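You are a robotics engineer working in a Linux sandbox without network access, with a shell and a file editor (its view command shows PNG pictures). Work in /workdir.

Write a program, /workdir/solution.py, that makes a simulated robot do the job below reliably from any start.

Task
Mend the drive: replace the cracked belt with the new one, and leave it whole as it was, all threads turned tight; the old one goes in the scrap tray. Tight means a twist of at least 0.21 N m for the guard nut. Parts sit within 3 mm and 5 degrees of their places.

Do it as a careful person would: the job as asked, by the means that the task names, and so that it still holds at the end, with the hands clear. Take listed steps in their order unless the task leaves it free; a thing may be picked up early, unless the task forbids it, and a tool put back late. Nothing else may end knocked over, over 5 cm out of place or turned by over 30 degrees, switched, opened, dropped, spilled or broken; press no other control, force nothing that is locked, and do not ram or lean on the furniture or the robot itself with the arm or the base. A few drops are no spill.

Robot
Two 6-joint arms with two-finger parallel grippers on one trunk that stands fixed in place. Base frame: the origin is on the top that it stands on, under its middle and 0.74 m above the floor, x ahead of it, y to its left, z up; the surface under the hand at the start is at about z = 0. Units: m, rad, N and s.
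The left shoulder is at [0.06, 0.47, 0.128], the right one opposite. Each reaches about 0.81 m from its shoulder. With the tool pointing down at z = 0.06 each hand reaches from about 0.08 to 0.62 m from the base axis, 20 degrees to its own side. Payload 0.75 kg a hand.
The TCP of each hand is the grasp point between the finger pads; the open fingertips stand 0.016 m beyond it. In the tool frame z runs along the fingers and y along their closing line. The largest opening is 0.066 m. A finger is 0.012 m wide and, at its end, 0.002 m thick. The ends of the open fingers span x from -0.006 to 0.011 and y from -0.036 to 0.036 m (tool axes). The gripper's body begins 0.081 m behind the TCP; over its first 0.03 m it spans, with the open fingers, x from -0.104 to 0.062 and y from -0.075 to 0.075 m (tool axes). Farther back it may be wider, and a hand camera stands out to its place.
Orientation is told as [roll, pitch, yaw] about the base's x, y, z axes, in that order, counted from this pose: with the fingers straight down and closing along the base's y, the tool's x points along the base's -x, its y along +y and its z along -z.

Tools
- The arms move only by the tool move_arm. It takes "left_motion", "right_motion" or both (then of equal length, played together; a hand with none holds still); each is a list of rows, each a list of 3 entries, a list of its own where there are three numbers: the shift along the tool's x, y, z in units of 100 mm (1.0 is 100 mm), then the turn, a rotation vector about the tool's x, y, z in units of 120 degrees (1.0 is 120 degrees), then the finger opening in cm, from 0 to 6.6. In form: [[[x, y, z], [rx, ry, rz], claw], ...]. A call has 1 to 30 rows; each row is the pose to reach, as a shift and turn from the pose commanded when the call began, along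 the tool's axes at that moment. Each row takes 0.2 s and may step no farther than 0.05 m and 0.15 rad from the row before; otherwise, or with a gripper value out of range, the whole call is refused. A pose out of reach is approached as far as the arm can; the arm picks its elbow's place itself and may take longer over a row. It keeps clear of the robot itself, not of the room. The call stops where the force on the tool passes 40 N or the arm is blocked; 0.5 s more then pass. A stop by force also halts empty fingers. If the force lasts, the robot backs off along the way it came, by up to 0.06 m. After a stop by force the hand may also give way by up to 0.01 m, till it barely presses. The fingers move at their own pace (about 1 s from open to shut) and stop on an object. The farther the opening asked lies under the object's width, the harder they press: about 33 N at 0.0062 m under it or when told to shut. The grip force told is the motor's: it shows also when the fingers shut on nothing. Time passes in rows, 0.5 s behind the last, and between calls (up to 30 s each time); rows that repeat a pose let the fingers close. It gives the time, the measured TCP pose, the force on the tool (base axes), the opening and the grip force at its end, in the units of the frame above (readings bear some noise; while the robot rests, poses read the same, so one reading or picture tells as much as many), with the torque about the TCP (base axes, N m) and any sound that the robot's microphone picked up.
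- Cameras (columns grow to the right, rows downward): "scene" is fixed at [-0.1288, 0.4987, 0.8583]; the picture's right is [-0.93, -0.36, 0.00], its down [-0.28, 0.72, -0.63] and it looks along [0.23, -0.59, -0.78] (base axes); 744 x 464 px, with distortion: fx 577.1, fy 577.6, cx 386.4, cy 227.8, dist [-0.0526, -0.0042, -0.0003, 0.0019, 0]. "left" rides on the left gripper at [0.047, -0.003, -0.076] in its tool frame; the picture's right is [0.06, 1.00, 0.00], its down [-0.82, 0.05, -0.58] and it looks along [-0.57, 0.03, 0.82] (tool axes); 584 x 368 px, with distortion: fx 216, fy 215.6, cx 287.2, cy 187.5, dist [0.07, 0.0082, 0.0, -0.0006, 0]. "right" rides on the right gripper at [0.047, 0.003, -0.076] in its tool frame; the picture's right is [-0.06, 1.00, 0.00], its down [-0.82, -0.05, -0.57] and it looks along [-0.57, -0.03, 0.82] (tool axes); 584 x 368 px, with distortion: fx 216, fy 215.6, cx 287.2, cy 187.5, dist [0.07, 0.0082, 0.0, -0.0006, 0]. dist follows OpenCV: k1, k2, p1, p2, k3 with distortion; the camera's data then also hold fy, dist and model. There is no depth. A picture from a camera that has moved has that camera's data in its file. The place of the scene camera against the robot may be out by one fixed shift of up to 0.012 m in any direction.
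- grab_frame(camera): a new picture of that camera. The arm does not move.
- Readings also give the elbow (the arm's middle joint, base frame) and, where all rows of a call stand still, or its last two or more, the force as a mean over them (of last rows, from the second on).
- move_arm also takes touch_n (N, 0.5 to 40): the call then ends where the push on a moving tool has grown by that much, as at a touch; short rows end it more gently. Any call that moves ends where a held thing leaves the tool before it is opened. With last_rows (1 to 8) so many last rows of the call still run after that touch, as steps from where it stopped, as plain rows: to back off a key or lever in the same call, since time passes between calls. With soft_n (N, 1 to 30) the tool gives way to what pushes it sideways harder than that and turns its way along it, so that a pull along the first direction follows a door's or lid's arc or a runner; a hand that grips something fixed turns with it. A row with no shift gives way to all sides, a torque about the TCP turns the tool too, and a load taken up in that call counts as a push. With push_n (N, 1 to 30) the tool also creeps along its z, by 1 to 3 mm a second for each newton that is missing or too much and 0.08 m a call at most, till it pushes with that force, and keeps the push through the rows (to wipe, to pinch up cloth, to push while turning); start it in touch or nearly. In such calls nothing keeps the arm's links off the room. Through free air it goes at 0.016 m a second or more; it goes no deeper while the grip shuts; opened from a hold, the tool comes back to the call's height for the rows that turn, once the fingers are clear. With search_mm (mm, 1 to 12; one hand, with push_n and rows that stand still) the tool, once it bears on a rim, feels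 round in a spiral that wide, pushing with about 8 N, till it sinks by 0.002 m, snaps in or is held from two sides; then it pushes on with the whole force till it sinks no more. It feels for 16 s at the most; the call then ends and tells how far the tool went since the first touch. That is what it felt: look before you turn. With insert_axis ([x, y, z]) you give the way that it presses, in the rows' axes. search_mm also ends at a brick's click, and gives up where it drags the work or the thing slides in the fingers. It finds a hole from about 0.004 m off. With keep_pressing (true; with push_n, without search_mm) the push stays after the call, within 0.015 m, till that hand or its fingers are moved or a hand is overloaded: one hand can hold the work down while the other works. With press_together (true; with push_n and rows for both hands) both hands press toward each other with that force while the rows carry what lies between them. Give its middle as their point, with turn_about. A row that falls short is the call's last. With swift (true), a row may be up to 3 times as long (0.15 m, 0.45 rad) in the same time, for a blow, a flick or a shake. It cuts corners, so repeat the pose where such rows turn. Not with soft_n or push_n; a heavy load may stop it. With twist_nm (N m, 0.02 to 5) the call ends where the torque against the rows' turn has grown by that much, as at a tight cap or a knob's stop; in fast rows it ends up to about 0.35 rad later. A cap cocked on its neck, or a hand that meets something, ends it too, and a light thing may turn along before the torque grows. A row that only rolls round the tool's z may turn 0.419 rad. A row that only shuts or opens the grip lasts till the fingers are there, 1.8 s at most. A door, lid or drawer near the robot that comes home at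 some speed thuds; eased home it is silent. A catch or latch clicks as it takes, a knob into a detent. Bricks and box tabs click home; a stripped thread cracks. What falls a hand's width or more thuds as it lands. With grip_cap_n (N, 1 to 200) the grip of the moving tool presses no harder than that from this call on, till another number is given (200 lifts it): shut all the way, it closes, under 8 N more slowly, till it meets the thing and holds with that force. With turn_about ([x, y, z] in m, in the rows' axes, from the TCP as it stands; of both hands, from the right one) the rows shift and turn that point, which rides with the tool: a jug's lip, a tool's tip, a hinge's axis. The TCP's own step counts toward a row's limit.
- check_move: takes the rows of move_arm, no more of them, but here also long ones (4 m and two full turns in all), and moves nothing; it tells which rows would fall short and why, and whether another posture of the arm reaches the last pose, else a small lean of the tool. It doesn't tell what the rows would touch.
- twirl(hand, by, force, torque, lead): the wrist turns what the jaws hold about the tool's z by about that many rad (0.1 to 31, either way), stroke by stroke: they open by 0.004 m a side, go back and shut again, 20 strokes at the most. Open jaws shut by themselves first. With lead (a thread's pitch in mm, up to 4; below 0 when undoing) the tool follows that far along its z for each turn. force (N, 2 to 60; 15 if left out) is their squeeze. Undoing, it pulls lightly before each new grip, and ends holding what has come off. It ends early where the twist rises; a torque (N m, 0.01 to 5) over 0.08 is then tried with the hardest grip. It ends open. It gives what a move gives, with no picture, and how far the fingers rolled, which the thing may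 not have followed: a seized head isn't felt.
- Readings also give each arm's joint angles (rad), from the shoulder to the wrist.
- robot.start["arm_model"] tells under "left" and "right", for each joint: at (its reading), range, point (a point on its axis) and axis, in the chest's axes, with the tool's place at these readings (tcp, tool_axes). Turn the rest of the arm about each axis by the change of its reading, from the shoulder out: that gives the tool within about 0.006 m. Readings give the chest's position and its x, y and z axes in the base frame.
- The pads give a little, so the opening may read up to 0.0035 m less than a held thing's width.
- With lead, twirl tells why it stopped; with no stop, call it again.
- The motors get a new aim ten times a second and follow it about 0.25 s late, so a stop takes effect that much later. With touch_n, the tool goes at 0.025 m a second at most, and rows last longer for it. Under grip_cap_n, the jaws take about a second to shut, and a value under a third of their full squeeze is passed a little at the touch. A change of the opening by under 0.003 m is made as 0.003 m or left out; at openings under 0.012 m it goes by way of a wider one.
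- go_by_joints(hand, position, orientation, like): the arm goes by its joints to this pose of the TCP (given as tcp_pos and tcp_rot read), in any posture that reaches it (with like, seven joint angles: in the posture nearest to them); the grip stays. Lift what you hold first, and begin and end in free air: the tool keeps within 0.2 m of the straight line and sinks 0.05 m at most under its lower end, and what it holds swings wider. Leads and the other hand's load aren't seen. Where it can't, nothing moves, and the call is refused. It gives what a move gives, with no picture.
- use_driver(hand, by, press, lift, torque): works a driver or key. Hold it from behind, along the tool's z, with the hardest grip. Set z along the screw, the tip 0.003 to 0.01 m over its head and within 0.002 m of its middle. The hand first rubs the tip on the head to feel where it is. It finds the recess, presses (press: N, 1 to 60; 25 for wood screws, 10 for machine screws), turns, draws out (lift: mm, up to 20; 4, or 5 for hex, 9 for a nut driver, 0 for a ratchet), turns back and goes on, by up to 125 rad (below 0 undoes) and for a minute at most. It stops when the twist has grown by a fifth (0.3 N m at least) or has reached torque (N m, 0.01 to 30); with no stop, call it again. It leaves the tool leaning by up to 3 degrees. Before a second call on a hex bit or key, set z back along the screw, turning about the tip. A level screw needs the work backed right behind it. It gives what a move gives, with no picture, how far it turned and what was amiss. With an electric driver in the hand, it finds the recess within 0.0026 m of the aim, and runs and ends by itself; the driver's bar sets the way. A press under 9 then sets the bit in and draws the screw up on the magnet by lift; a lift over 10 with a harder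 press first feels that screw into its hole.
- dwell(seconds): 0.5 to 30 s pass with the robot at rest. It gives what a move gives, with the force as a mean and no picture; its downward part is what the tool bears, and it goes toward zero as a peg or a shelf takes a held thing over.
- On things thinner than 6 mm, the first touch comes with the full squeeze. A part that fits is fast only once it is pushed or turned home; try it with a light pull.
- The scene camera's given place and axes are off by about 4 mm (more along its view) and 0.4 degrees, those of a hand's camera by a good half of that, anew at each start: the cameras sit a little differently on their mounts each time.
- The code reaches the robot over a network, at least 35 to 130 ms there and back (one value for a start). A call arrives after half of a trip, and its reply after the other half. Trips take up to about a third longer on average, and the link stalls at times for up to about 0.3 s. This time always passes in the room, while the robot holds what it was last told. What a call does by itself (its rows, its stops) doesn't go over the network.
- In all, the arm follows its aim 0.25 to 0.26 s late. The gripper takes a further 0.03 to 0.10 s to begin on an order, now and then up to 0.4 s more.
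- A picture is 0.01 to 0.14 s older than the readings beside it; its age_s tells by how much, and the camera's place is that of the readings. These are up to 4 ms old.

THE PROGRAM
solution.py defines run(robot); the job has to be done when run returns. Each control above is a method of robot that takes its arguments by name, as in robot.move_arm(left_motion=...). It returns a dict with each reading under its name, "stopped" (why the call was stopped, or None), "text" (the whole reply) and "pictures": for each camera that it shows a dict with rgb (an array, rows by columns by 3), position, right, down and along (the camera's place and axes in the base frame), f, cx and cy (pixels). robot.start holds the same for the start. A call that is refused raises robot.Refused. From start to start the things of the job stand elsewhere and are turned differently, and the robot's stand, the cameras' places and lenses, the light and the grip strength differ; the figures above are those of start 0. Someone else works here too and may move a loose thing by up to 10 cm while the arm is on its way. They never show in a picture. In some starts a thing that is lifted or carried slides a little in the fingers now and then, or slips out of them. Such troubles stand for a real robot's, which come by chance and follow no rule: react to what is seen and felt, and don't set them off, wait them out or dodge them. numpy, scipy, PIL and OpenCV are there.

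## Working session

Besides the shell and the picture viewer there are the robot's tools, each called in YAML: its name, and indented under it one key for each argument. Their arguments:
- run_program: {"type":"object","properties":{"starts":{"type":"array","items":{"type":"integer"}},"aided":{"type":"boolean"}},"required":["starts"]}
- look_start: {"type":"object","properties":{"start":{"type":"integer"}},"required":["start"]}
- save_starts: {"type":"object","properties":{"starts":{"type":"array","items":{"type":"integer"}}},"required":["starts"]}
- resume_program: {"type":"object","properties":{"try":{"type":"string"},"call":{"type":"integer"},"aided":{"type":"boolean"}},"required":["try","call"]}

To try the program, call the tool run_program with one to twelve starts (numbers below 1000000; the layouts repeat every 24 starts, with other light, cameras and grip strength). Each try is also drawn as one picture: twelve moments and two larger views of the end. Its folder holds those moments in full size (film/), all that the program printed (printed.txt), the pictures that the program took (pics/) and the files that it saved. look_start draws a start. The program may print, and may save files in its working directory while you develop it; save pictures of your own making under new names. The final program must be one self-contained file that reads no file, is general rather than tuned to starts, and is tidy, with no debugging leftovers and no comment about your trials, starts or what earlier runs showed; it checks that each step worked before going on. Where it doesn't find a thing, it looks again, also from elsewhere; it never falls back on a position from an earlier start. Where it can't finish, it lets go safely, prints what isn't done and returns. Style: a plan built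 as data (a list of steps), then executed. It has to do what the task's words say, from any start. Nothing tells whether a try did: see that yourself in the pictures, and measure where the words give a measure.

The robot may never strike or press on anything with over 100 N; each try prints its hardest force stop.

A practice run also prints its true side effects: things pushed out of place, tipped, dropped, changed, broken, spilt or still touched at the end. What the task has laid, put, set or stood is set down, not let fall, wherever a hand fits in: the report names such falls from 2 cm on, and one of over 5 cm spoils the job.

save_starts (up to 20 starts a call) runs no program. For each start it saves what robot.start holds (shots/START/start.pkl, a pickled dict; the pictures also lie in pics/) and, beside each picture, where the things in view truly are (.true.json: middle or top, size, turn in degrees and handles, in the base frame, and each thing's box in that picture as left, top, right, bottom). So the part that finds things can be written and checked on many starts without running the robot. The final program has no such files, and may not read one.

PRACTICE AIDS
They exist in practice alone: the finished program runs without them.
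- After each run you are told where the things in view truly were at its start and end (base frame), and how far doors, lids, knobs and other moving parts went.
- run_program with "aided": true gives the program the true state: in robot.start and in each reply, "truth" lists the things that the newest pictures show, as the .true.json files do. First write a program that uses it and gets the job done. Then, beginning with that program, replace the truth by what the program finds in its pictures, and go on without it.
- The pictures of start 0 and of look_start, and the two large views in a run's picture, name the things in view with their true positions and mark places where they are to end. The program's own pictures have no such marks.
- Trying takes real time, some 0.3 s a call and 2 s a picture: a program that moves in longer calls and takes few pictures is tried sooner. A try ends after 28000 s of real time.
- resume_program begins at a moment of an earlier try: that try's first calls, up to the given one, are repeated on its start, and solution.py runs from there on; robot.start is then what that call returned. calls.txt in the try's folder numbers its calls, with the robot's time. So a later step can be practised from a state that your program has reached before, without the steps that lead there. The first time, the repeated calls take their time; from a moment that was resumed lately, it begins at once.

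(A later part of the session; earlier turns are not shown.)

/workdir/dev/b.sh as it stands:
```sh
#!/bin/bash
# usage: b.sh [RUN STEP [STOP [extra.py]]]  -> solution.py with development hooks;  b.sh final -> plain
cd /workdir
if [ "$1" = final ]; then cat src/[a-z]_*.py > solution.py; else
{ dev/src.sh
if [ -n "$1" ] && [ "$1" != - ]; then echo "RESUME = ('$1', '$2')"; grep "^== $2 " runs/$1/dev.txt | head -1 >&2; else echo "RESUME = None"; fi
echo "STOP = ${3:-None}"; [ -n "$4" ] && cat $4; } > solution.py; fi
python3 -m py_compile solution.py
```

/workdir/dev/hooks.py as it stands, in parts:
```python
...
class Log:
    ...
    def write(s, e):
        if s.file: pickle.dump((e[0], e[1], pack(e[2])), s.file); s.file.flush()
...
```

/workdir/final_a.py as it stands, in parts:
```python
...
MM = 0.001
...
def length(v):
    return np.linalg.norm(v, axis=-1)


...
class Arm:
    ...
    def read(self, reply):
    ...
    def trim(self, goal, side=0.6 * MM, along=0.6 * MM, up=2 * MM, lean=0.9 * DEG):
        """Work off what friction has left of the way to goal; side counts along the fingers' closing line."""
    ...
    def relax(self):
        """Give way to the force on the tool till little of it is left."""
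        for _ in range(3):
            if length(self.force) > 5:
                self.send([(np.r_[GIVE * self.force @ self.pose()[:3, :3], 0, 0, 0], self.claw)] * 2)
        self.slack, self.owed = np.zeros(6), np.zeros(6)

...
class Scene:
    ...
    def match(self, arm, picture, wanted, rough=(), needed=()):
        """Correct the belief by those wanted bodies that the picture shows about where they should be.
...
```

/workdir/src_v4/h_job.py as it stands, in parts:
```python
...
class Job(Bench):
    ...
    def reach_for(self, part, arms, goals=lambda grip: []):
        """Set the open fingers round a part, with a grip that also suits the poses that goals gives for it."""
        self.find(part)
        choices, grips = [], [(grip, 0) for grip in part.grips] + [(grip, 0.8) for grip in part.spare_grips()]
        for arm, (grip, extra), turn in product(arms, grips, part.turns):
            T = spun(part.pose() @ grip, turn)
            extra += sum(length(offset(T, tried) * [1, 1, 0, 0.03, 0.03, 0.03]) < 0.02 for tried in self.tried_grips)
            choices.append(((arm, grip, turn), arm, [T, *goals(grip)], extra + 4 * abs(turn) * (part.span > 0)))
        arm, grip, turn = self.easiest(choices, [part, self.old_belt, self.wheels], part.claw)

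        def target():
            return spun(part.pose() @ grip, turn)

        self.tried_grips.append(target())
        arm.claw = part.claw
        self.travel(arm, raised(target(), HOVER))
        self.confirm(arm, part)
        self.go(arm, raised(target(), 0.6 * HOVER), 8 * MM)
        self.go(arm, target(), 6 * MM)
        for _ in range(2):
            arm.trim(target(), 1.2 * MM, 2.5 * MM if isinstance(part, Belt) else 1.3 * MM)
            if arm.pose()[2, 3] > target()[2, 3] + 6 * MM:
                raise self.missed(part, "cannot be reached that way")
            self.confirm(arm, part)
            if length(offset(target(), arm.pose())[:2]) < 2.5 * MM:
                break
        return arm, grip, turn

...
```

```bash
cd /workdir && cp final_a.py solution.py && python3 - <<'E'
import re
for run in ('030_start104','031_start104'):
    L=[l.split() for l in open(f'runs/{run}/calls.txt') if re.match(r'\d+ ',l)]
    t=0;out=[]
    for l in L:
        n=int(l[0]); dt=float(l[1])-t; t=float(l[1])
        out.append(f'[P{n}]' if l[3]=='grab_frame' else f'{dt:.1f}')
    print(run,' '.join(out),'\n')
E
grep "^== " runs/031_start104/dev.txt
```

```text
030_start104 3.8 [P2] 5.4 [P4] 3.7 [P6] 5.3 [P8] 3.5 [P10] 3.7 [P12] 8.7 [P14] 8.9 3.4 [P17] 10.6 3.4 [P20] 10.2 [P22] 4.3 3.3 [P25] 4.8 6.6 3.0 [P29] 5.1 [P31] 4.4 [P33] 6.7 4.3 [P36] 5.2 [P38] 4.3 [P40] 7.1 [P42] 1.4 1.8 [P45] 2.2 3.8 0.9 3.4 3.7 1.0 3.4 3.7 1.0 3.3 3.8 0.9 3.4 3.8 1.2 3.4 3.7 1.0 3.3 3.8 0.9 2.1 [P68] 1.1 1.0 1.0 1.1 2.8 [P74] 7.9 [P76] 2.0 1.1 1.2 1.2 1.1 1.0 0.9 1.0 2.0 [P86] 4.5 [P88] 1.7 1.8 [P91] 2.5 3.9 1.0 3.3 3.8 0.9 3.4 3.9 1.3 3.3 3.8 0.9 3.4 3.8 0.9 3.4 3.7 1.0 3.4 3.7 1.0 3.3 3.8 0.9 2.0 [P117] 1.3 1.0 1.2 2.8 [P122] 8.7 [P124] 2.0 1.2 1.1 1.2 1.1 1.0 1.0 1.1 2.0 [P134] 4.7 [P136]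 1.5 1.8 [P139] 1.4 2.8 [P142] 5.7 [P144] 2.1 1.2 1.1 1.2 0.9 1.0 1.2 2.0 [P153] 4.3 [P155] 5.0 [P157] 1.7 1.8 0.9 [P161] 1.7 2.8 [P164] 6.7 [P166] 1.9 1.2 1.1 1.2 1.0 0.9 1.0 1.9 [P175] 5.2 [P177] 1.4 1.8 0.9 1.0 1.0 0.9 1.0 0.9 [P186] 1.5 2.8 [P189] 5.7 [P191] 1.9 1.1 1.2 1.2 1.1 1.0 0.9 1.0 2.0 [P201] 6.9 6.3 [P204] 1.4 1.5 [P207] 1.3 2.8 1.5 [P211] 1.3 1.0 2.8 [P215] 4.8 [P217] [P218] 2.4 1.2 1.2 1.1 1.0 0.9 1.0 1.0 2.0 [P228] 5.0 [P230] 1.5 1.8 [P233] 1.5 0.9 1.0 1.2 [P238] 1.5 3.4 [P241] 6.3 [P243] 1.8 1.0 [P246] 1.5 1.2 1.2 1.1 1.2 1.0 0.9 1.0 1.0 0.9 1.0 [P258] 2.7 1.2 0.9 [P262] 1.2 1.0 1.0 0.9 2.0 1.2 [P269] 5.5 3.4 4.1 [P273] 1.4 1.8 0.9 [P277] 1.3 3.3 [P280] 5.3 [P282] 2.1 1.0 0.9 [P286] 1.6 1.1 [P289] 1.3 1.6 [P292] 1.4 1.0 0.9 1.0 [P297] 1.9 1.1 1.2 1.1 1.2 1.2 [P304] 1.7 0.9 1.0 1.1 2.0 [P310] 5.9 [P312] 1.6 1.8 [P315] 1.2 3.3 [P318] 5.7 [P320] 2.0 [P322] 1.5 1.1 1.2 1.2 1.1 1.2 [P329] 1.6 1.1 1.2 0.9 1.1 1.0 0.9 2.0 1.2 [P339] 4.8 [P341] 1.6 1.8 [P344] 1.5 3.2 [P347] 5.3 [P349] 1.9 1.0 0.9 1.0 0.9 1.0 0.9 1.0 1.0 [P359] 1.6 1.2 1.1 1.2 1.1 1.2 1.2 [P367] 1.4 0.9 1.0 2.0 [P372] 6.3 [P374] 1.4 1.7 1.0 [P378] 1.3 3.3 [P381] 6.6 [P383] 2.0 1.0 1.0 [P387] 1.4 1.1 1.2 1.2 1.1 [P393] 2.2 0.9 1.0 1.0 2.0 3.8 [P400] 1.5 1.9 1.0 1.0 [P405] 2.5 3.9 1.0 3.4 3.9 1.0 3.3 3.8 0.9 3.4 3.9 1.0 3.3 3.9 1.0 3.4 5.7 1.0 3.3 4.2 0.9 1.4 0.9 1.0 0.9 1.0 1.1 1.0 0.9 1.2 0.8 0.8 2.0 [P439] 6.2 [P441] 1.4 1.7 1.0 [P445] 1.4 3.3 [P448] 7.0 [P450] 2.1 1.0 0.9 1.0 [P455] 1.6 1.2 1.1 1.2 [P460] 1.1 1.0 0.9 2.0 4.7 [P466] 1.9 1.8 [P469] 2.5 3.9 1.0 3.3 3.8 0.9 3.5 3.8 0.9 3.4 3.7 1.0 3.3 3.8 0.9 3.4 7.5 1.0 3.4 5.2 1.0 1.4 0.9 1.1 0.9 1.0 1.0 0.9 1.0 1.1 1.3 0.7 2.0 [P503] 5.0 1.5 

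031_start104 3.8 [P2] 5.5 [P4] 4.0 [P6] 5.5 [P8] 3.6 [P10] 5.4 [P12] 11.0 [P14] 8.6 3.3 [P17] 10.7 3.3 [P20] 10.8 [P22] 4.5 3.4 [P25] 4.8 5.8 3.2 [P29] 5.3 [P31] 4.1 [P33] 6.8 4.5 [P36] 5.6 [P38] 4.5 [P40] 7.3 [P42] 1.4 1.8 [P45] 2.2 3.8 0.9 3.5 4.0 0.9 3.4 3.9 0.9 3.4 3.7 1.0 3.4 3.8 0.9 3.4 3.9 0.9 3.4 3.9 0.9 2.1 [P68] 1.2 1.0 0.9 1.0 1.0 0.9 1.0 0.9 2.8 [P78] 8.5 [P80] 2.0 1.1 1.4 1.2 1.1 1.0 1.0 1.1 2.0 [P90] 5.5 [P92] 1.7 1.8 [P95] 2.5 4.0 0.9 3.4 3.7 1.0 3.3 3.8 0.9 3.4 3.8 0.9 3.4 3.7 1.0 3.5 3.8 0.9 3.4 3.7 1.0 3.3 3.8 1.0 1.9 [P121] 1.3 1.0 0.9 1.2 2.8 [P127] 9.2 [P129] 2.0 1.2 1.1 1.2 1.0 0.9 1.0 2.0 [P138] 5.6 [P140] 1.4 1.8 [P143] 1.5 2.8 [P146] 6.1 [P148] 2.1 1.1 1.2 1.2 0.9 1.0 1.0 2.0 1.0 [P158] 4.6 [P160] 3.9 [P162] 1.6 1.8 [P165] 1.8 2.8 [P168] 6.4 [P170] 1.9 1.2 1.2 1.1 1.0 1.0 2.1 [P178] 5.2 [P180] 1.6 1.7 [P183] 1.5 2.8 [P186] 8.5 [P188] 2.1 1.2 1.2 1.1 1.0 1.1 2.0 [P196] 5.4 6.5 [P199] 1.5 1.6 1.0 0.9 1.0 0.9 1.0 0.9 1.0 1.0 [P210] 1.5 2.8 [P213] 6.4 [P215] [P216] 2.5 1.2 1.2 0.9 1.0 1.1 2.0 [P224] 5.2 [P226] 1.9 1.8 [P229] 1.6 3.2 [P232] 5.5 [P234] 2.0 0.9 1.0 1.0 0.9 1.0 [P241] 1.4 1.2 1.1 1.2 1.2 1.2 0.9 1.0 0.9 1.0 1.2 0.9 [P254] 2.7 1.2 1.0 1.1 [P259] 1.3 0.9 1.0 1.0 1.9 1.2 [P266] 7.5 5.7 [P269] 1.5 1.8 [P272] 1.4 3.3 [P275] 4.8 [P277] 1.9 0.9 1.0 0.9 1.0 1.0 0.9 1.0 0.9 [P287] 1.5 1.2 1.1 1.2 1.1 [P293] 1.6 1.2 1.0 0.9 1.0 1.9 1.0 [P301] 4.7 [P303] 1.6 1.9 [P306] 1.3 3.5 [P309] 6.3 [P311] 1.9 1.0 1.0 0.9 [P316] 1.5 1.2 1.1 1.2 1.2 1.1 [P323] 1.5 1.0 1.0 0.9 1.0 1.0 0.9 1.0 1.1 2.0 1.2 [P335] 4.6 [P337] 1.7 1.7 [P340] 1.6 3.4 1.1 [P344] 5.0 [P346] 2.2 1.0 [P349] 1.6 1.2 1.1 1.2 1.2 1.1 1.2 [P357] 1.5 1.1 2.0 1.0 [P362] 6.2 [P364] 1.4 1.8 [P367] 1.4 3.2 [P370] 6.2 [P372] 2.0 0.9 1.0 [P376] 1.5 1.1 1.2 1.2 1.1 [P382] 1.2 1.0 0.9 1.0 2.0 0.9 2.6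 [P390] 1.6 1.8 [P393] 2.5 3.9 1.0 3.4 3.7 1.0 3.3 3.8 0.9 3.4 3.7 1.0 3.3 3.8 0.9 3.4 6.2 0.9 3.4 4.7 1.0 1.3 1.0 0.9 1.0 1.0 0.9 1.0 1.0 1.2 0.8 0.7 2.0 [P427] 5.9 [P429] 1.3 1.9 0.9 1.0 [P434] 1.4 3.3 [P437] 6.8 [P439] 2.0 [P441] 1.6 1.2 1.2 [P445] 1.4 1.0 0.9 2.0 5.9 [P451] 2.0 1.7 1.0 0.9 1.0 [P457] 2.9 3.9 1.0 3.4 3.8 1.0 3.3 3.8 0.9 3.4 3.7 1.0 3.3 3.8 0.9 3.4 6.2 1.0 3.4 4.0 1.0 1.1 1.0 0.9 1.0 0.9 1.0 1.0 0.9 1.0 1.1 0.8 0.7 2.0 [P492] 5.6 1.5 

== 00 look over the table (call 0, 0 s)
== 01 take off the first nut (call 40, 129 s)
== 01t taken (call 78)
== 02 take off the second nut (call 90, 229 s)
== 02t taken (call 127)
== 03 take off the guard (call 138, 331 s)
== 03t taken (call 146)
== 04 look at the pulleys (call 158, 362 s)
== 05 take off the large flange (call 160, 366 s)
== 05t taken (call 168)
== 06 take off the small flange (call 178, 395 s)
== 06t taken (call 186)
== 07 put the cracked belt in the scrap tray (call 196, 426 s)
== 07t taken (call 213)
== 08 fit the new belt (call 224, 470 s)
== 08t taken (call 232)
== 09 press on the large flange (call 266, 523 s)
== 09t taken (call 275)
== 10 press on the small flange (call 301, 574 s)
== 10t taken (call 309)
== 11 put on the guard (call 335, 618 s)
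== 11t taken (call 344)
== 12 screw the first nut tight (call 362, 655 s)
== 12t taken (call 370)
== 13 screw the second nut tight (call 427, 771 s)
== 13t taken (call 437)
== 14 take the hands away (call 492, 890 s)
== end (call 494, 897 s)
```

```bash
cd /workdir && cat > solution.py <<'E'
def run(robot):
    print(robot.start["stopped"], robot.start["left_wrist_force"], robot.start["left_tcp_pos"])
E
```

```text
(no output)
```

resume_program:
  try: "030_start104"
  call: 305

```text
start 104: the program ran to its end; ended at 566 s after 0 calls; force stops 1, the hardest at 40 N; side effects: drive flange is still touched; picture: runs/032_start104/film.png
truly, at the start (base frame, m): large toothed pulley middle [0.12, 0.152, 0.063], turned -90.0 degrees; small toothed pulley middle [0.12, 0.04, 0.063], turned -90.0 degrees; new belt middle [0.032, -0.178, 0.008], turned -80.0 degrees; belt guard middle [0.12, 0.1, 0.11], turned -90.0 degrees; large pulley flange middle [0.12, 0.152, 0.082], turned -90.0 degrees; guard nut middle [0.12, 0.212, 0.117], turned -90.0 degrees; guard nut middle [0.12, -0.012, 0.117], turned -90.0 degrees; cracked belt middle [0.12, 0.101, 0.064], turned -90.0 degrees; scrap tray top [0.195, -0.22, 0.008], turned 90.0 degrees; leaflet middle [0.447, 0.209, 0.133], turned -95.0 degrees; scrap tray middle [0.195, -0.22, 0.023], turned -90.0 degrees
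truly, at the end (base frame, m): large toothed pulley middle [0.12, 0.152, 0.063], turned -90.0 degrees; small toothed pulley middle [0.12, 0.04, 0.063], turned -88.0 degrees; new belt middle [0.12, 0.102, 0.064], turned -90.0 degrees; belt guard middle [0.243, 0.112, 0.02], turned -90.0 degrees; large pulley flange middle [0.12, 0.152, 0.082], turned -90.0 degrees; guard nut middle [-0.028, 0.233, 0.009], turned 10.0 degrees; small pulley flange middle [0.021, 0.28, 0.009], turned -105.0 degrees; guard nut middle [-0.029, 0.168, 0.009], turned 44.0 degrees; cracked belt middle [0.188, -0.222, 0.016], turned -91.0 degrees; scrap tray top [0.201, -0.22, 0.008], turned 90.0 degrees; leaflet middle [0.447, 0.209, 0.133], turned -95.0 degrees; scrap tray middle [0.201, -0.22, 0.023], turned -90.0 degrees; roll of belting middle [0.62, -0.48, 0.02], turned 90.0 degrees
None [-0.8, 3.1, 19.0] [0.1298, 0.1546, 0.0925]
```

resume_program:
  try: "030_start104"
  call: 210

```text
start 104: the program ran to its end; ended at 441 s after 0 calls; force stops 0; side effects: drive belt old is still touched; picture: runs/033_start104/film.png
truly, at the start (base frame, m): large toothed pulley middle [0.12, 0.152, 0.063], turned -90.0 degrees; small toothed pulley middle [0.12, 0.04, 0.063], turned -90.0 degrees; new belt middle [0.032, -0.178, 0.008], turned -80.0 degrees; belt guard middle [0.12, 0.1, 0.11], turned -90.0 degrees; large pulley flange middle [0.12, 0.152, 0.082], turned -90.0 degrees; guard nut middle [0.12, 0.212, 0.117], turned -90.0 degrees; guard nut middle [0.12, -0.012, 0.117], turned -90.0 degrees; cracked belt middle [0.12, 0.101, 0.064], turned -90.0 degrees; scrap tray top [0.195, -0.22, 0.008], turned 90.0 degrees; leaflet middle [0.447, 0.209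, 0.133], turned -95.0 degrees; scrap tray middle [0.195, -0.22, 0.023], turned -90.0 degrees
truly, at the end (base frame, m): large toothed pulley middle [0.12, 0.152, 0.074], turned -91.0 degrees; small toothed pulley middle [0.12, 0.04, 0.063], turned -90.0 degrees; new belt middle [0.032, -0.178, 0.008], turned -80.0 degrees; belt guard middle [0.243, 0.112, 0.02], turned -90.0 degrees; large pulley flange middle [0.193, 0.32, 0.009], turned -62.0 degrees; guard nut middle [-0.028, 0.233, 0.009], turned 10.0 degrees; small pulley flange middle [0.021, 0.28, 0.009], turned -105.0 degrees; guard nut middle [-0.029, 0.168, 0.009], turned 44.0 degrees; cracked belt middle [0.119, 0.104, 0.096], turned -91.0 degrees; scrap tray top [0.195, -0.22, 0.008], turned 90.0 degrees; scrap tray middle [0.195, -0.22, 0.023], turned -90.0 degrees; leaflet middle [0.447, 0.209, 0.133], turned -95.0 degrees
None [-1.0, -0.3, -0.6] [0.313, 0.4764, 0.3024]
```

```bash
cd /workdir && ls runs/030_start104/pics/*.png | xargs -n1 basename | tr '\n' ' '; python3 - <<'E'
import glob,re,cv2,numpy as np
d='runs/030_start104'
calls=[int(l.split()[0]) for l in open(d+'/calls.txt') if 'grab_frame' in l]
files=sorted(f for f in glob.glob(d+'/pics/*.png') if not '/000_' in f)
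print(len(calls),len(files))
m=dict(zip(calls,files))
t=[]
for c in (204,207,211,215,258,262):
    im=cv2.imread(m[c]); cv2.putText(im,str(c),(5,20),0,0.7,(255,0,255),2); t.append(im)
cv2.imwrite('pics/m.png',np.vstack([np.hstack(t[i:i+2]) for i in (0,2,4)]))
E
```

```text
000_left.png 000_right.png 000_scene.png 002_left.png 005_left.png 007_right.png 010_right.png 012_left.png 015_left.png 018_left.png 022_left.png 026_right.png 029_right.png 033_right.png 038_right.png 041_right.png 043_right.png 047_left.png 050_left.png 052_left.png 055_left.png 058_left.png 087_left.png 094_left.png 096_left.png 107_left.png 110_left.png 113_left.png 143_left.png 149_left.png 151_left.png 162_left.png 164_left.png 167_left.png 170_left.png 173_left.png 182_left.png 184_left.png 187_left.png 191_left.png 194_left.png 196_left.png 206_left.png 208_left.png 218_left.png 221_left.png 223_left.png 234_left.png 237_right.png 240_right.png 244_right.png 249_right.png 251_right.png 252_right.png 262_right.png 265_right.png 268_right.png 273_right.png 276_right.png 278_right.png 281_right.png 294_right.png 298_right.png 305_right.png 310_left.png 314_left.png 317_left.png 319_left.png 323_left.png 327_left.png 330_left.png 335_left.png 342_left.png 348_left.png 350_left.png 354_left.png 357_left.png 359_left.png 361_left.png 368_left.png 379_left.png 381_left.png 384_left.png 387_left.png 389_left.png 399_left.png 408_left.png 413_left.png 415_left.png 419_left.png 422_left.png 424_left.png 429_left.png 435_left.png 442_left.png 447_left.png 483_left.png 485_left.png 489_left.png 492_left.png 495_left.png 500_left.png 505_left.png 511_left.png 514_left.png 550_left.png 103 103
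```

View /workdir/pics/m.png

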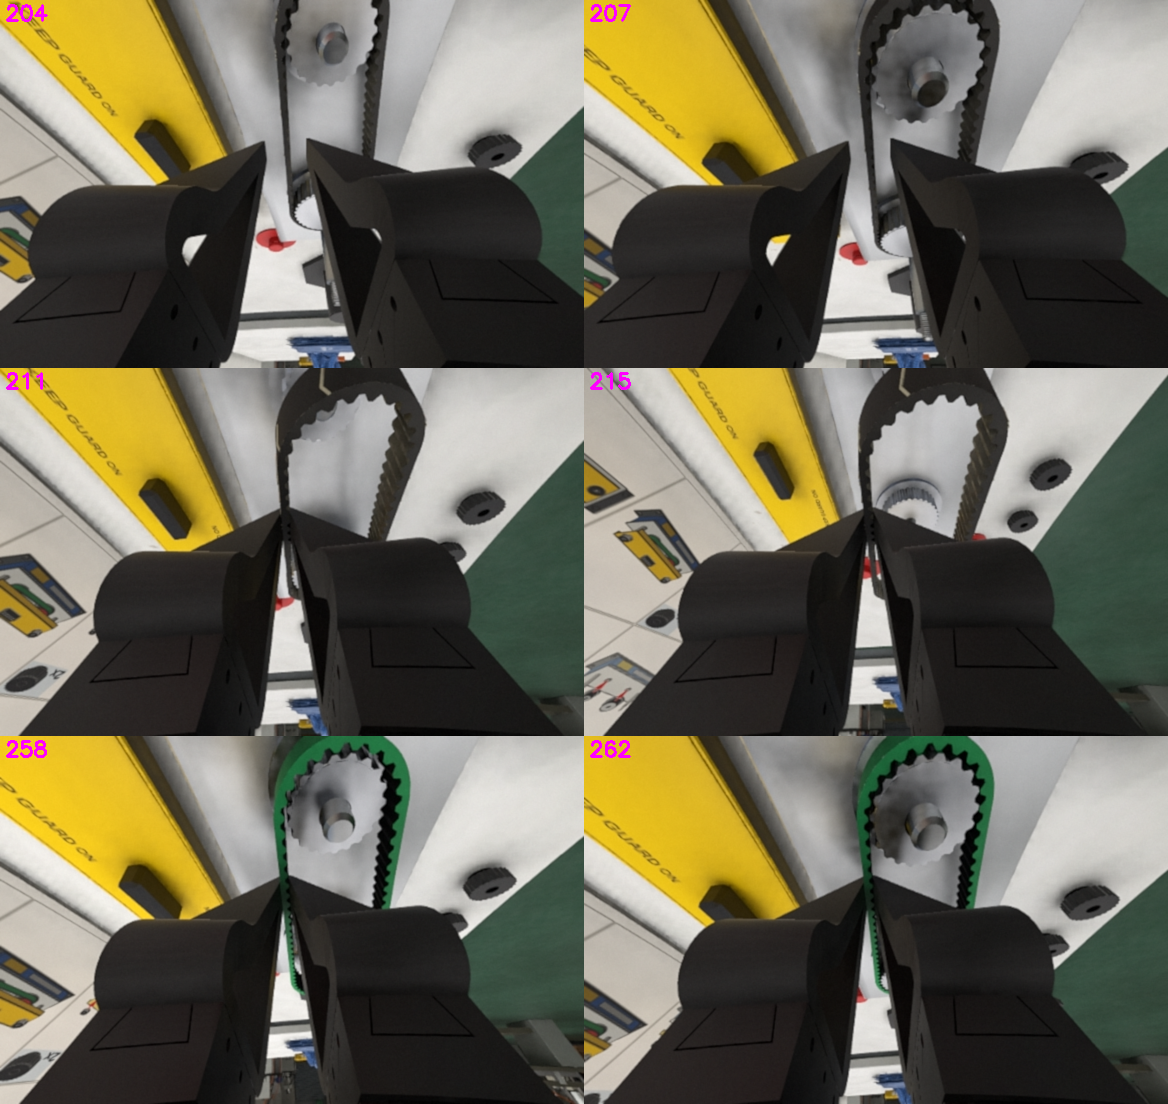

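resume_program:
  try: "030_start104"
  call: 268

```text
start 104: the program ran to its end; ended at 515 s after 0 calls; force stops 1, the hardest at 40 N; side effects: none; picture: runs/034_start104/film.png
truly, at the start (base frame, m): large toothed pulley middle [0.12, 0.152, 0.063], turned -90.0 degrees; small toothed pulley middle [0.12, 0.04, 0.063], turned -90.0 degrees; new belt middle [0.032, -0.178, 0.008], turned -80.0 degrees; belt guard middle [0.12, 0.1, 0.11], turned -90.0 degrees; large pulley flange middle [0.12, 0.152, 0.082], turned -90.0 degrees; guard nut middle [0.12, 0.212, 0.117], turned -90.0 degrees; guard nut middle [0.12, -0.012, 0.117], turned -90.0 degrees; cracked belt middle [0.12, 0.101, 0.064], turned -90.0 degrees; scrap tray top [0.195, -0.22, 0.008], turned 90.0 degrees; leaflet middle [0.447, 0.209, 0.133], turned -95.0 degrees; scrap tray middle [0.195, -0.22, 0.023], turned -90.0 degrees
truly, at the end (base frame, m): large toothed pulley middle [0.12, 0.152, 0.063], turned -90.0 degrees; small toothed pulley middle [0.12, 0.04, 0.063], turned -62.0 degrees; new belt middle [0.12, 0.102, 0.064], turned -90.0 degrees; belt guard middle [0.243, 0.112, 0.02], turned -90.0 degrees; large pulley flange middle [0.193, 0.32, 0.009], turned -62.0 degrees; guard nut middle [-0.028, 0.233, 0.009], turned 10.0 degrees; small pulley flange middle [0.021, 0.28, 0.009], turned -105.0 degrees; guard nut middle [-0.029, 0.168, 0.009], turned 44.0 degrees; cracked belt middle [0.188, -0.222, 0.016], turned -91.0 degrees; scrap tray top [0.2, -0.22, 0.008], turned 90.0 degrees; scrap tray middle [0.2, -0.22, 0.023], turned -90.0 degrees; leaflet middle [0.447, 0.209, 0.133], turned -95.0 degrees
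None [0.0, -0.2, -0.3] [0.3141, 0.4767, 0.3016]
```

```bash
cd /workdir && cat > solution.py <<'E'
def run(robot):
    print(robot.start["stopped"], robot.start["right_wrist_force"], robot.start["right_tcp_pos"])
E
```

```text
(no output)
```

resume_program:
  try: "030_start104"
  call: 245

```text
start 104: the program ran to its end; ended at 490 s after 0 calls; force stops 1, the hardest at 43 N; side effects: drive belt is still touched; picture: runs/035_start104/film.png
truly, at the start (base frame, m): large toothed pulley middle [0.12, 0.152, 0.063], turned -90.0 degrees; small toothed pulley middle [0.12, 0.04, 0.063], turned -90.0 degrees; new belt middle [0.032, -0.178, 0.008], turned -80.0 degrees; belt guard middle [0.12, 0.1, 0.11], turned -90.0 degrees; large pulley flange middle [0.12, 0.152, 0.082], turned -90.0 degrees; guard nut middle [0.12, 0.212, 0.117], turned -90.0 degrees; guard nut middle [0.12, -0.012, 0.117], turned -90.0 degrees; cracked belt middle [0.12, 0.101, 0.064], turned -90.0 degrees; scrap tray top [0.195, -0.22, 0.008], turned 90.0 degrees; leaflet middle [0.447, 0.209, 0.133], turned -95.0 degrees; scrap tray middle [0.195, -0.22, 0.023], turned -90.0 degrees
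truly, at the end (base frame, m): large toothed pulley middle [0.12, 0.152, 0.063], turned -90.0 degrees; small toothed pulley middle [0.12, 0.04, 0.063], turned -90.0 degrees; new belt middle [0.119, 0.093, 0.091], turned -90.0 degrees; belt guard middle [0.243, 0.112, 0.02], turned -90.0 degrees; large pulley flange middle [0.193, 0.32, 0.009], turned -62.0 degrees; guard nut middle [-0.028, 0.233, 0.009], turned 10.0 degrees; small pulley flange middle [0.021, 0.28, 0.009], turned -105.0 degrees; guard nut middle [-0.029, 0.168, 0.009], turned 44.0 degrees; cracked belt middle [0.188, -0.222, 0.016], turned -90.0 degrees; scrap tray top [0.201, -0.22, 0.008], turned 90.0 degrees; scrap tray middle [0.201, -0.22, 0.023], turned -90.0 degrees; leaflet middle [0.447, 0.209, 0.133], turned -95.0 degrees
None [1.6, 7.6, 0.8] [0.136, 0.0719, 0.0931]
```

resume_program:
  try: "030_start104"
  call: 227

```text
start 104: the program ran to its end; ended at 464 s after 0 calls; force stops 0; side effects: none; picture: runs/036_start104/film.png
truly, at the start (base frame, m): large toothed pulley middle [0.12, 0.152, 0.063], turned -90.0 degrees; small toothed pulley middle [0.12, 0.04, 0.063], turned -90.0 degrees; new belt middle [0.032, -0.178, 0.008], turned -80.0 degrees; belt guard middle [0.12, 0.1, 0.11], turned -90.0 degrees; large pulley flange middle [0.12, 0.152, 0.082], turned -90.0 degrees; guard nut middle [0.12, 0.212, 0.117], turned -90.0 degrees; guard nut middle [0.12, -0.012, 0.117], turned -90.0 degrees; cracked belt middle [0.12, 0.101, 0.064], turned -90.0 degrees; scrap tray top [0.195, -0.22, 0.008], turned 90.0 degrees; leaflet middle [0.447, 0.209, 0.133], turned -95.0 degrees; scrap tray middle [0.195, -0.22, 0.023], turned -90.0 degrees
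truly, at the end (base frame, m): large toothed pulley middle [0.12, 0.152, 0.063], turned -90.0 degrees; small toothed pulley middle [0.12, 0.04, 0.063], turned -90.0 degrees; new belt middle [0.032, -0.178, 0.008], turned -80.0 degrees; belt guard middle [0.243, 0.112, 0.02], turned -90.0 degrees; large pulley flange middle [0.193, 0.32, 0.009], turned -62.0 degrees; guard nut middle [-0.028, 0.233, 0.009], turned 10.0 degrees; small pulley flange middle [0.021, 0.28, 0.009], turned -105.0 degrees; guard nut middle [-0.029, 0.168, 0.009], turned 44.0 degrees; cracked belt middle [0.188, -0.222, 0.016], turned -90.0 degrees; scrap tray top [0.2, -0.221, 0.008], turned 90.0 degrees; scrap tray middle [0.2, -0.221, 0.023], turned -90.0 degrees; leaflet middle [0.447, 0.209, 0.133], turned -95.0 degrees
None [0.7, -0.8, -3.4] [0.2014, -0.2522, 0.0545]
```

resume_program:
  try: "030_start104"
  call: 237

```text
start 104: the program ran to its end; ended at 477 s after 0 calls; force stops 0; side effects: none; picture: runs/037_start104/film.png
truly, at the start (base frame, m): large toothed pulley middle [0.12, 0.152, 0.063], turned -90.0 degrees; small toothed pulley middle [0.12, 0.04, 0.063], turned -90.0 degrees; new belt middle [0.032, -0.178, 0.008], turned -80.0 degrees; belt guard middle [0.12, 0.1, 0.11], turned -90.0 degrees; large pulley flange middle [0.12, 0.152, 0.082], turned -90.0 degrees; guard nut middle [0.12, 0.212, 0.117], turned -90.0 degrees; guard nut middle [0.12, -0.012, 0.117], turned -90.0 degrees; cracked belt middle [0.12, 0.101, 0.064], turned -90.0 degrees; scrap tray top [0.195, -0.22, 0.008], turned 90.0 degrees; leaflet middle [0.447, 0.209, 0.133], turned -95.0 degrees; scrap tray middle [0.195, -0.22, 0.023], turned -90.0 degrees
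truly, at the end (base frame, m): large toothed pulley middle [0.12, 0.152, 0.063], turned -90.0 degrees; small toothed pulley middle [0.12, 0.04, 0.063], turned -90.0 degrees; new belt middle [0.032, -0.178, 0.008], turned -80.0 degrees; belt guard middle [0.243, 0.112, 0.02], turned -90.0 degrees; guard nut middle [-0.028, 0.233, 0.009], turned 10.0 degrees; small pulley flange middle [0.021, 0.28, 0.009], turned -105.0 degrees; guard nut middle [-0.029, 0.168, 0.009], turned 44.0 degrees; cracked belt middle [0.188, -0.222, 0.016], turned -90.0 degrees; scrap tray top [0.2, -0.221, 0.008], turned 90.0 degrees; scrap tray middle [0.2, -0.221, 0.023], turned -90.0 degrees; leaflet middle [0.447, 0.209, 0.133], turned -95.0 degrees
None [3.9, -28.5, 28.3] [0.0557, -0.1971, 0.0163]
```

```bash
cd /workdir && python3 - <<'E'
p='src/h_job.py'
s=open(p).read()
old='''            arm.trim(target(), 1.2 * MM, 2.5 * MM if isinstance(part, Belt) else 1.3 * MM)
'''
new=old+'''            if length(arm.force) > 22:
                arm.relax()
'''
assert s.count(old)==1
open(p,'w').write(s.replace(old,new))
E
python3 - <<'E'
import re,glob,numpy as np
print(open('/workdir/runs/031_start104/dev.txt').read().split('\n')[120:124])
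E
grep -h "reach_for>trim" runs/02[689]_*/dev.txt | head -3
python3 - <<'E'
import re,glob,numpy as np
F=[]
for f in glob.glob('/workdir/runs/02[689]_*/dev.txt'):
    last=None
    for l in open(f):
        if not l.startswith('  .'): continue
        m=re.search(r'F\s*\[([^\]]*)\]',l)
        if ('pick_up>set_claw' in l) and last is not None: F.append(last)
        if m: last=np.linalg.norm([float(x) for x in m[1].replace(',',' ').split()])
F=np.array(F); print(len(F), np.percentile(F,[50,90,99,100]) if len(F) else '', (F>22).sum())
E
dev/b.sh final; cp solution.py final_b.py; diff final_a.py final_b.py
```

```text
['== 02 take off the second nut (call 90, 229 s)', '  .91 234s reach_for>travel l rows 10 [128.2 218.9 160. ] F [0.8, -5.1, -0.4] Tz -0.03 gap 44.6 ', '    fit 92.1 l second nut 166/1.00, drive 184/0.99, guard 552/0.98 ', '    look 1.00 arm [-0.5  0.2 -0.7  0.   0.2 -0.2] second nut err[-0.1  1.5  0. ] 0.0 tilt 0/0.0 off[ 0.1  0.   0.   0.   0.  -0. ]']
425 [ 3.00333148  6.13228758 13.52173397 38.21792773] 4
1283a1284,1285
>             if length(arm.force) > 22:
>                 arm.relax()
```

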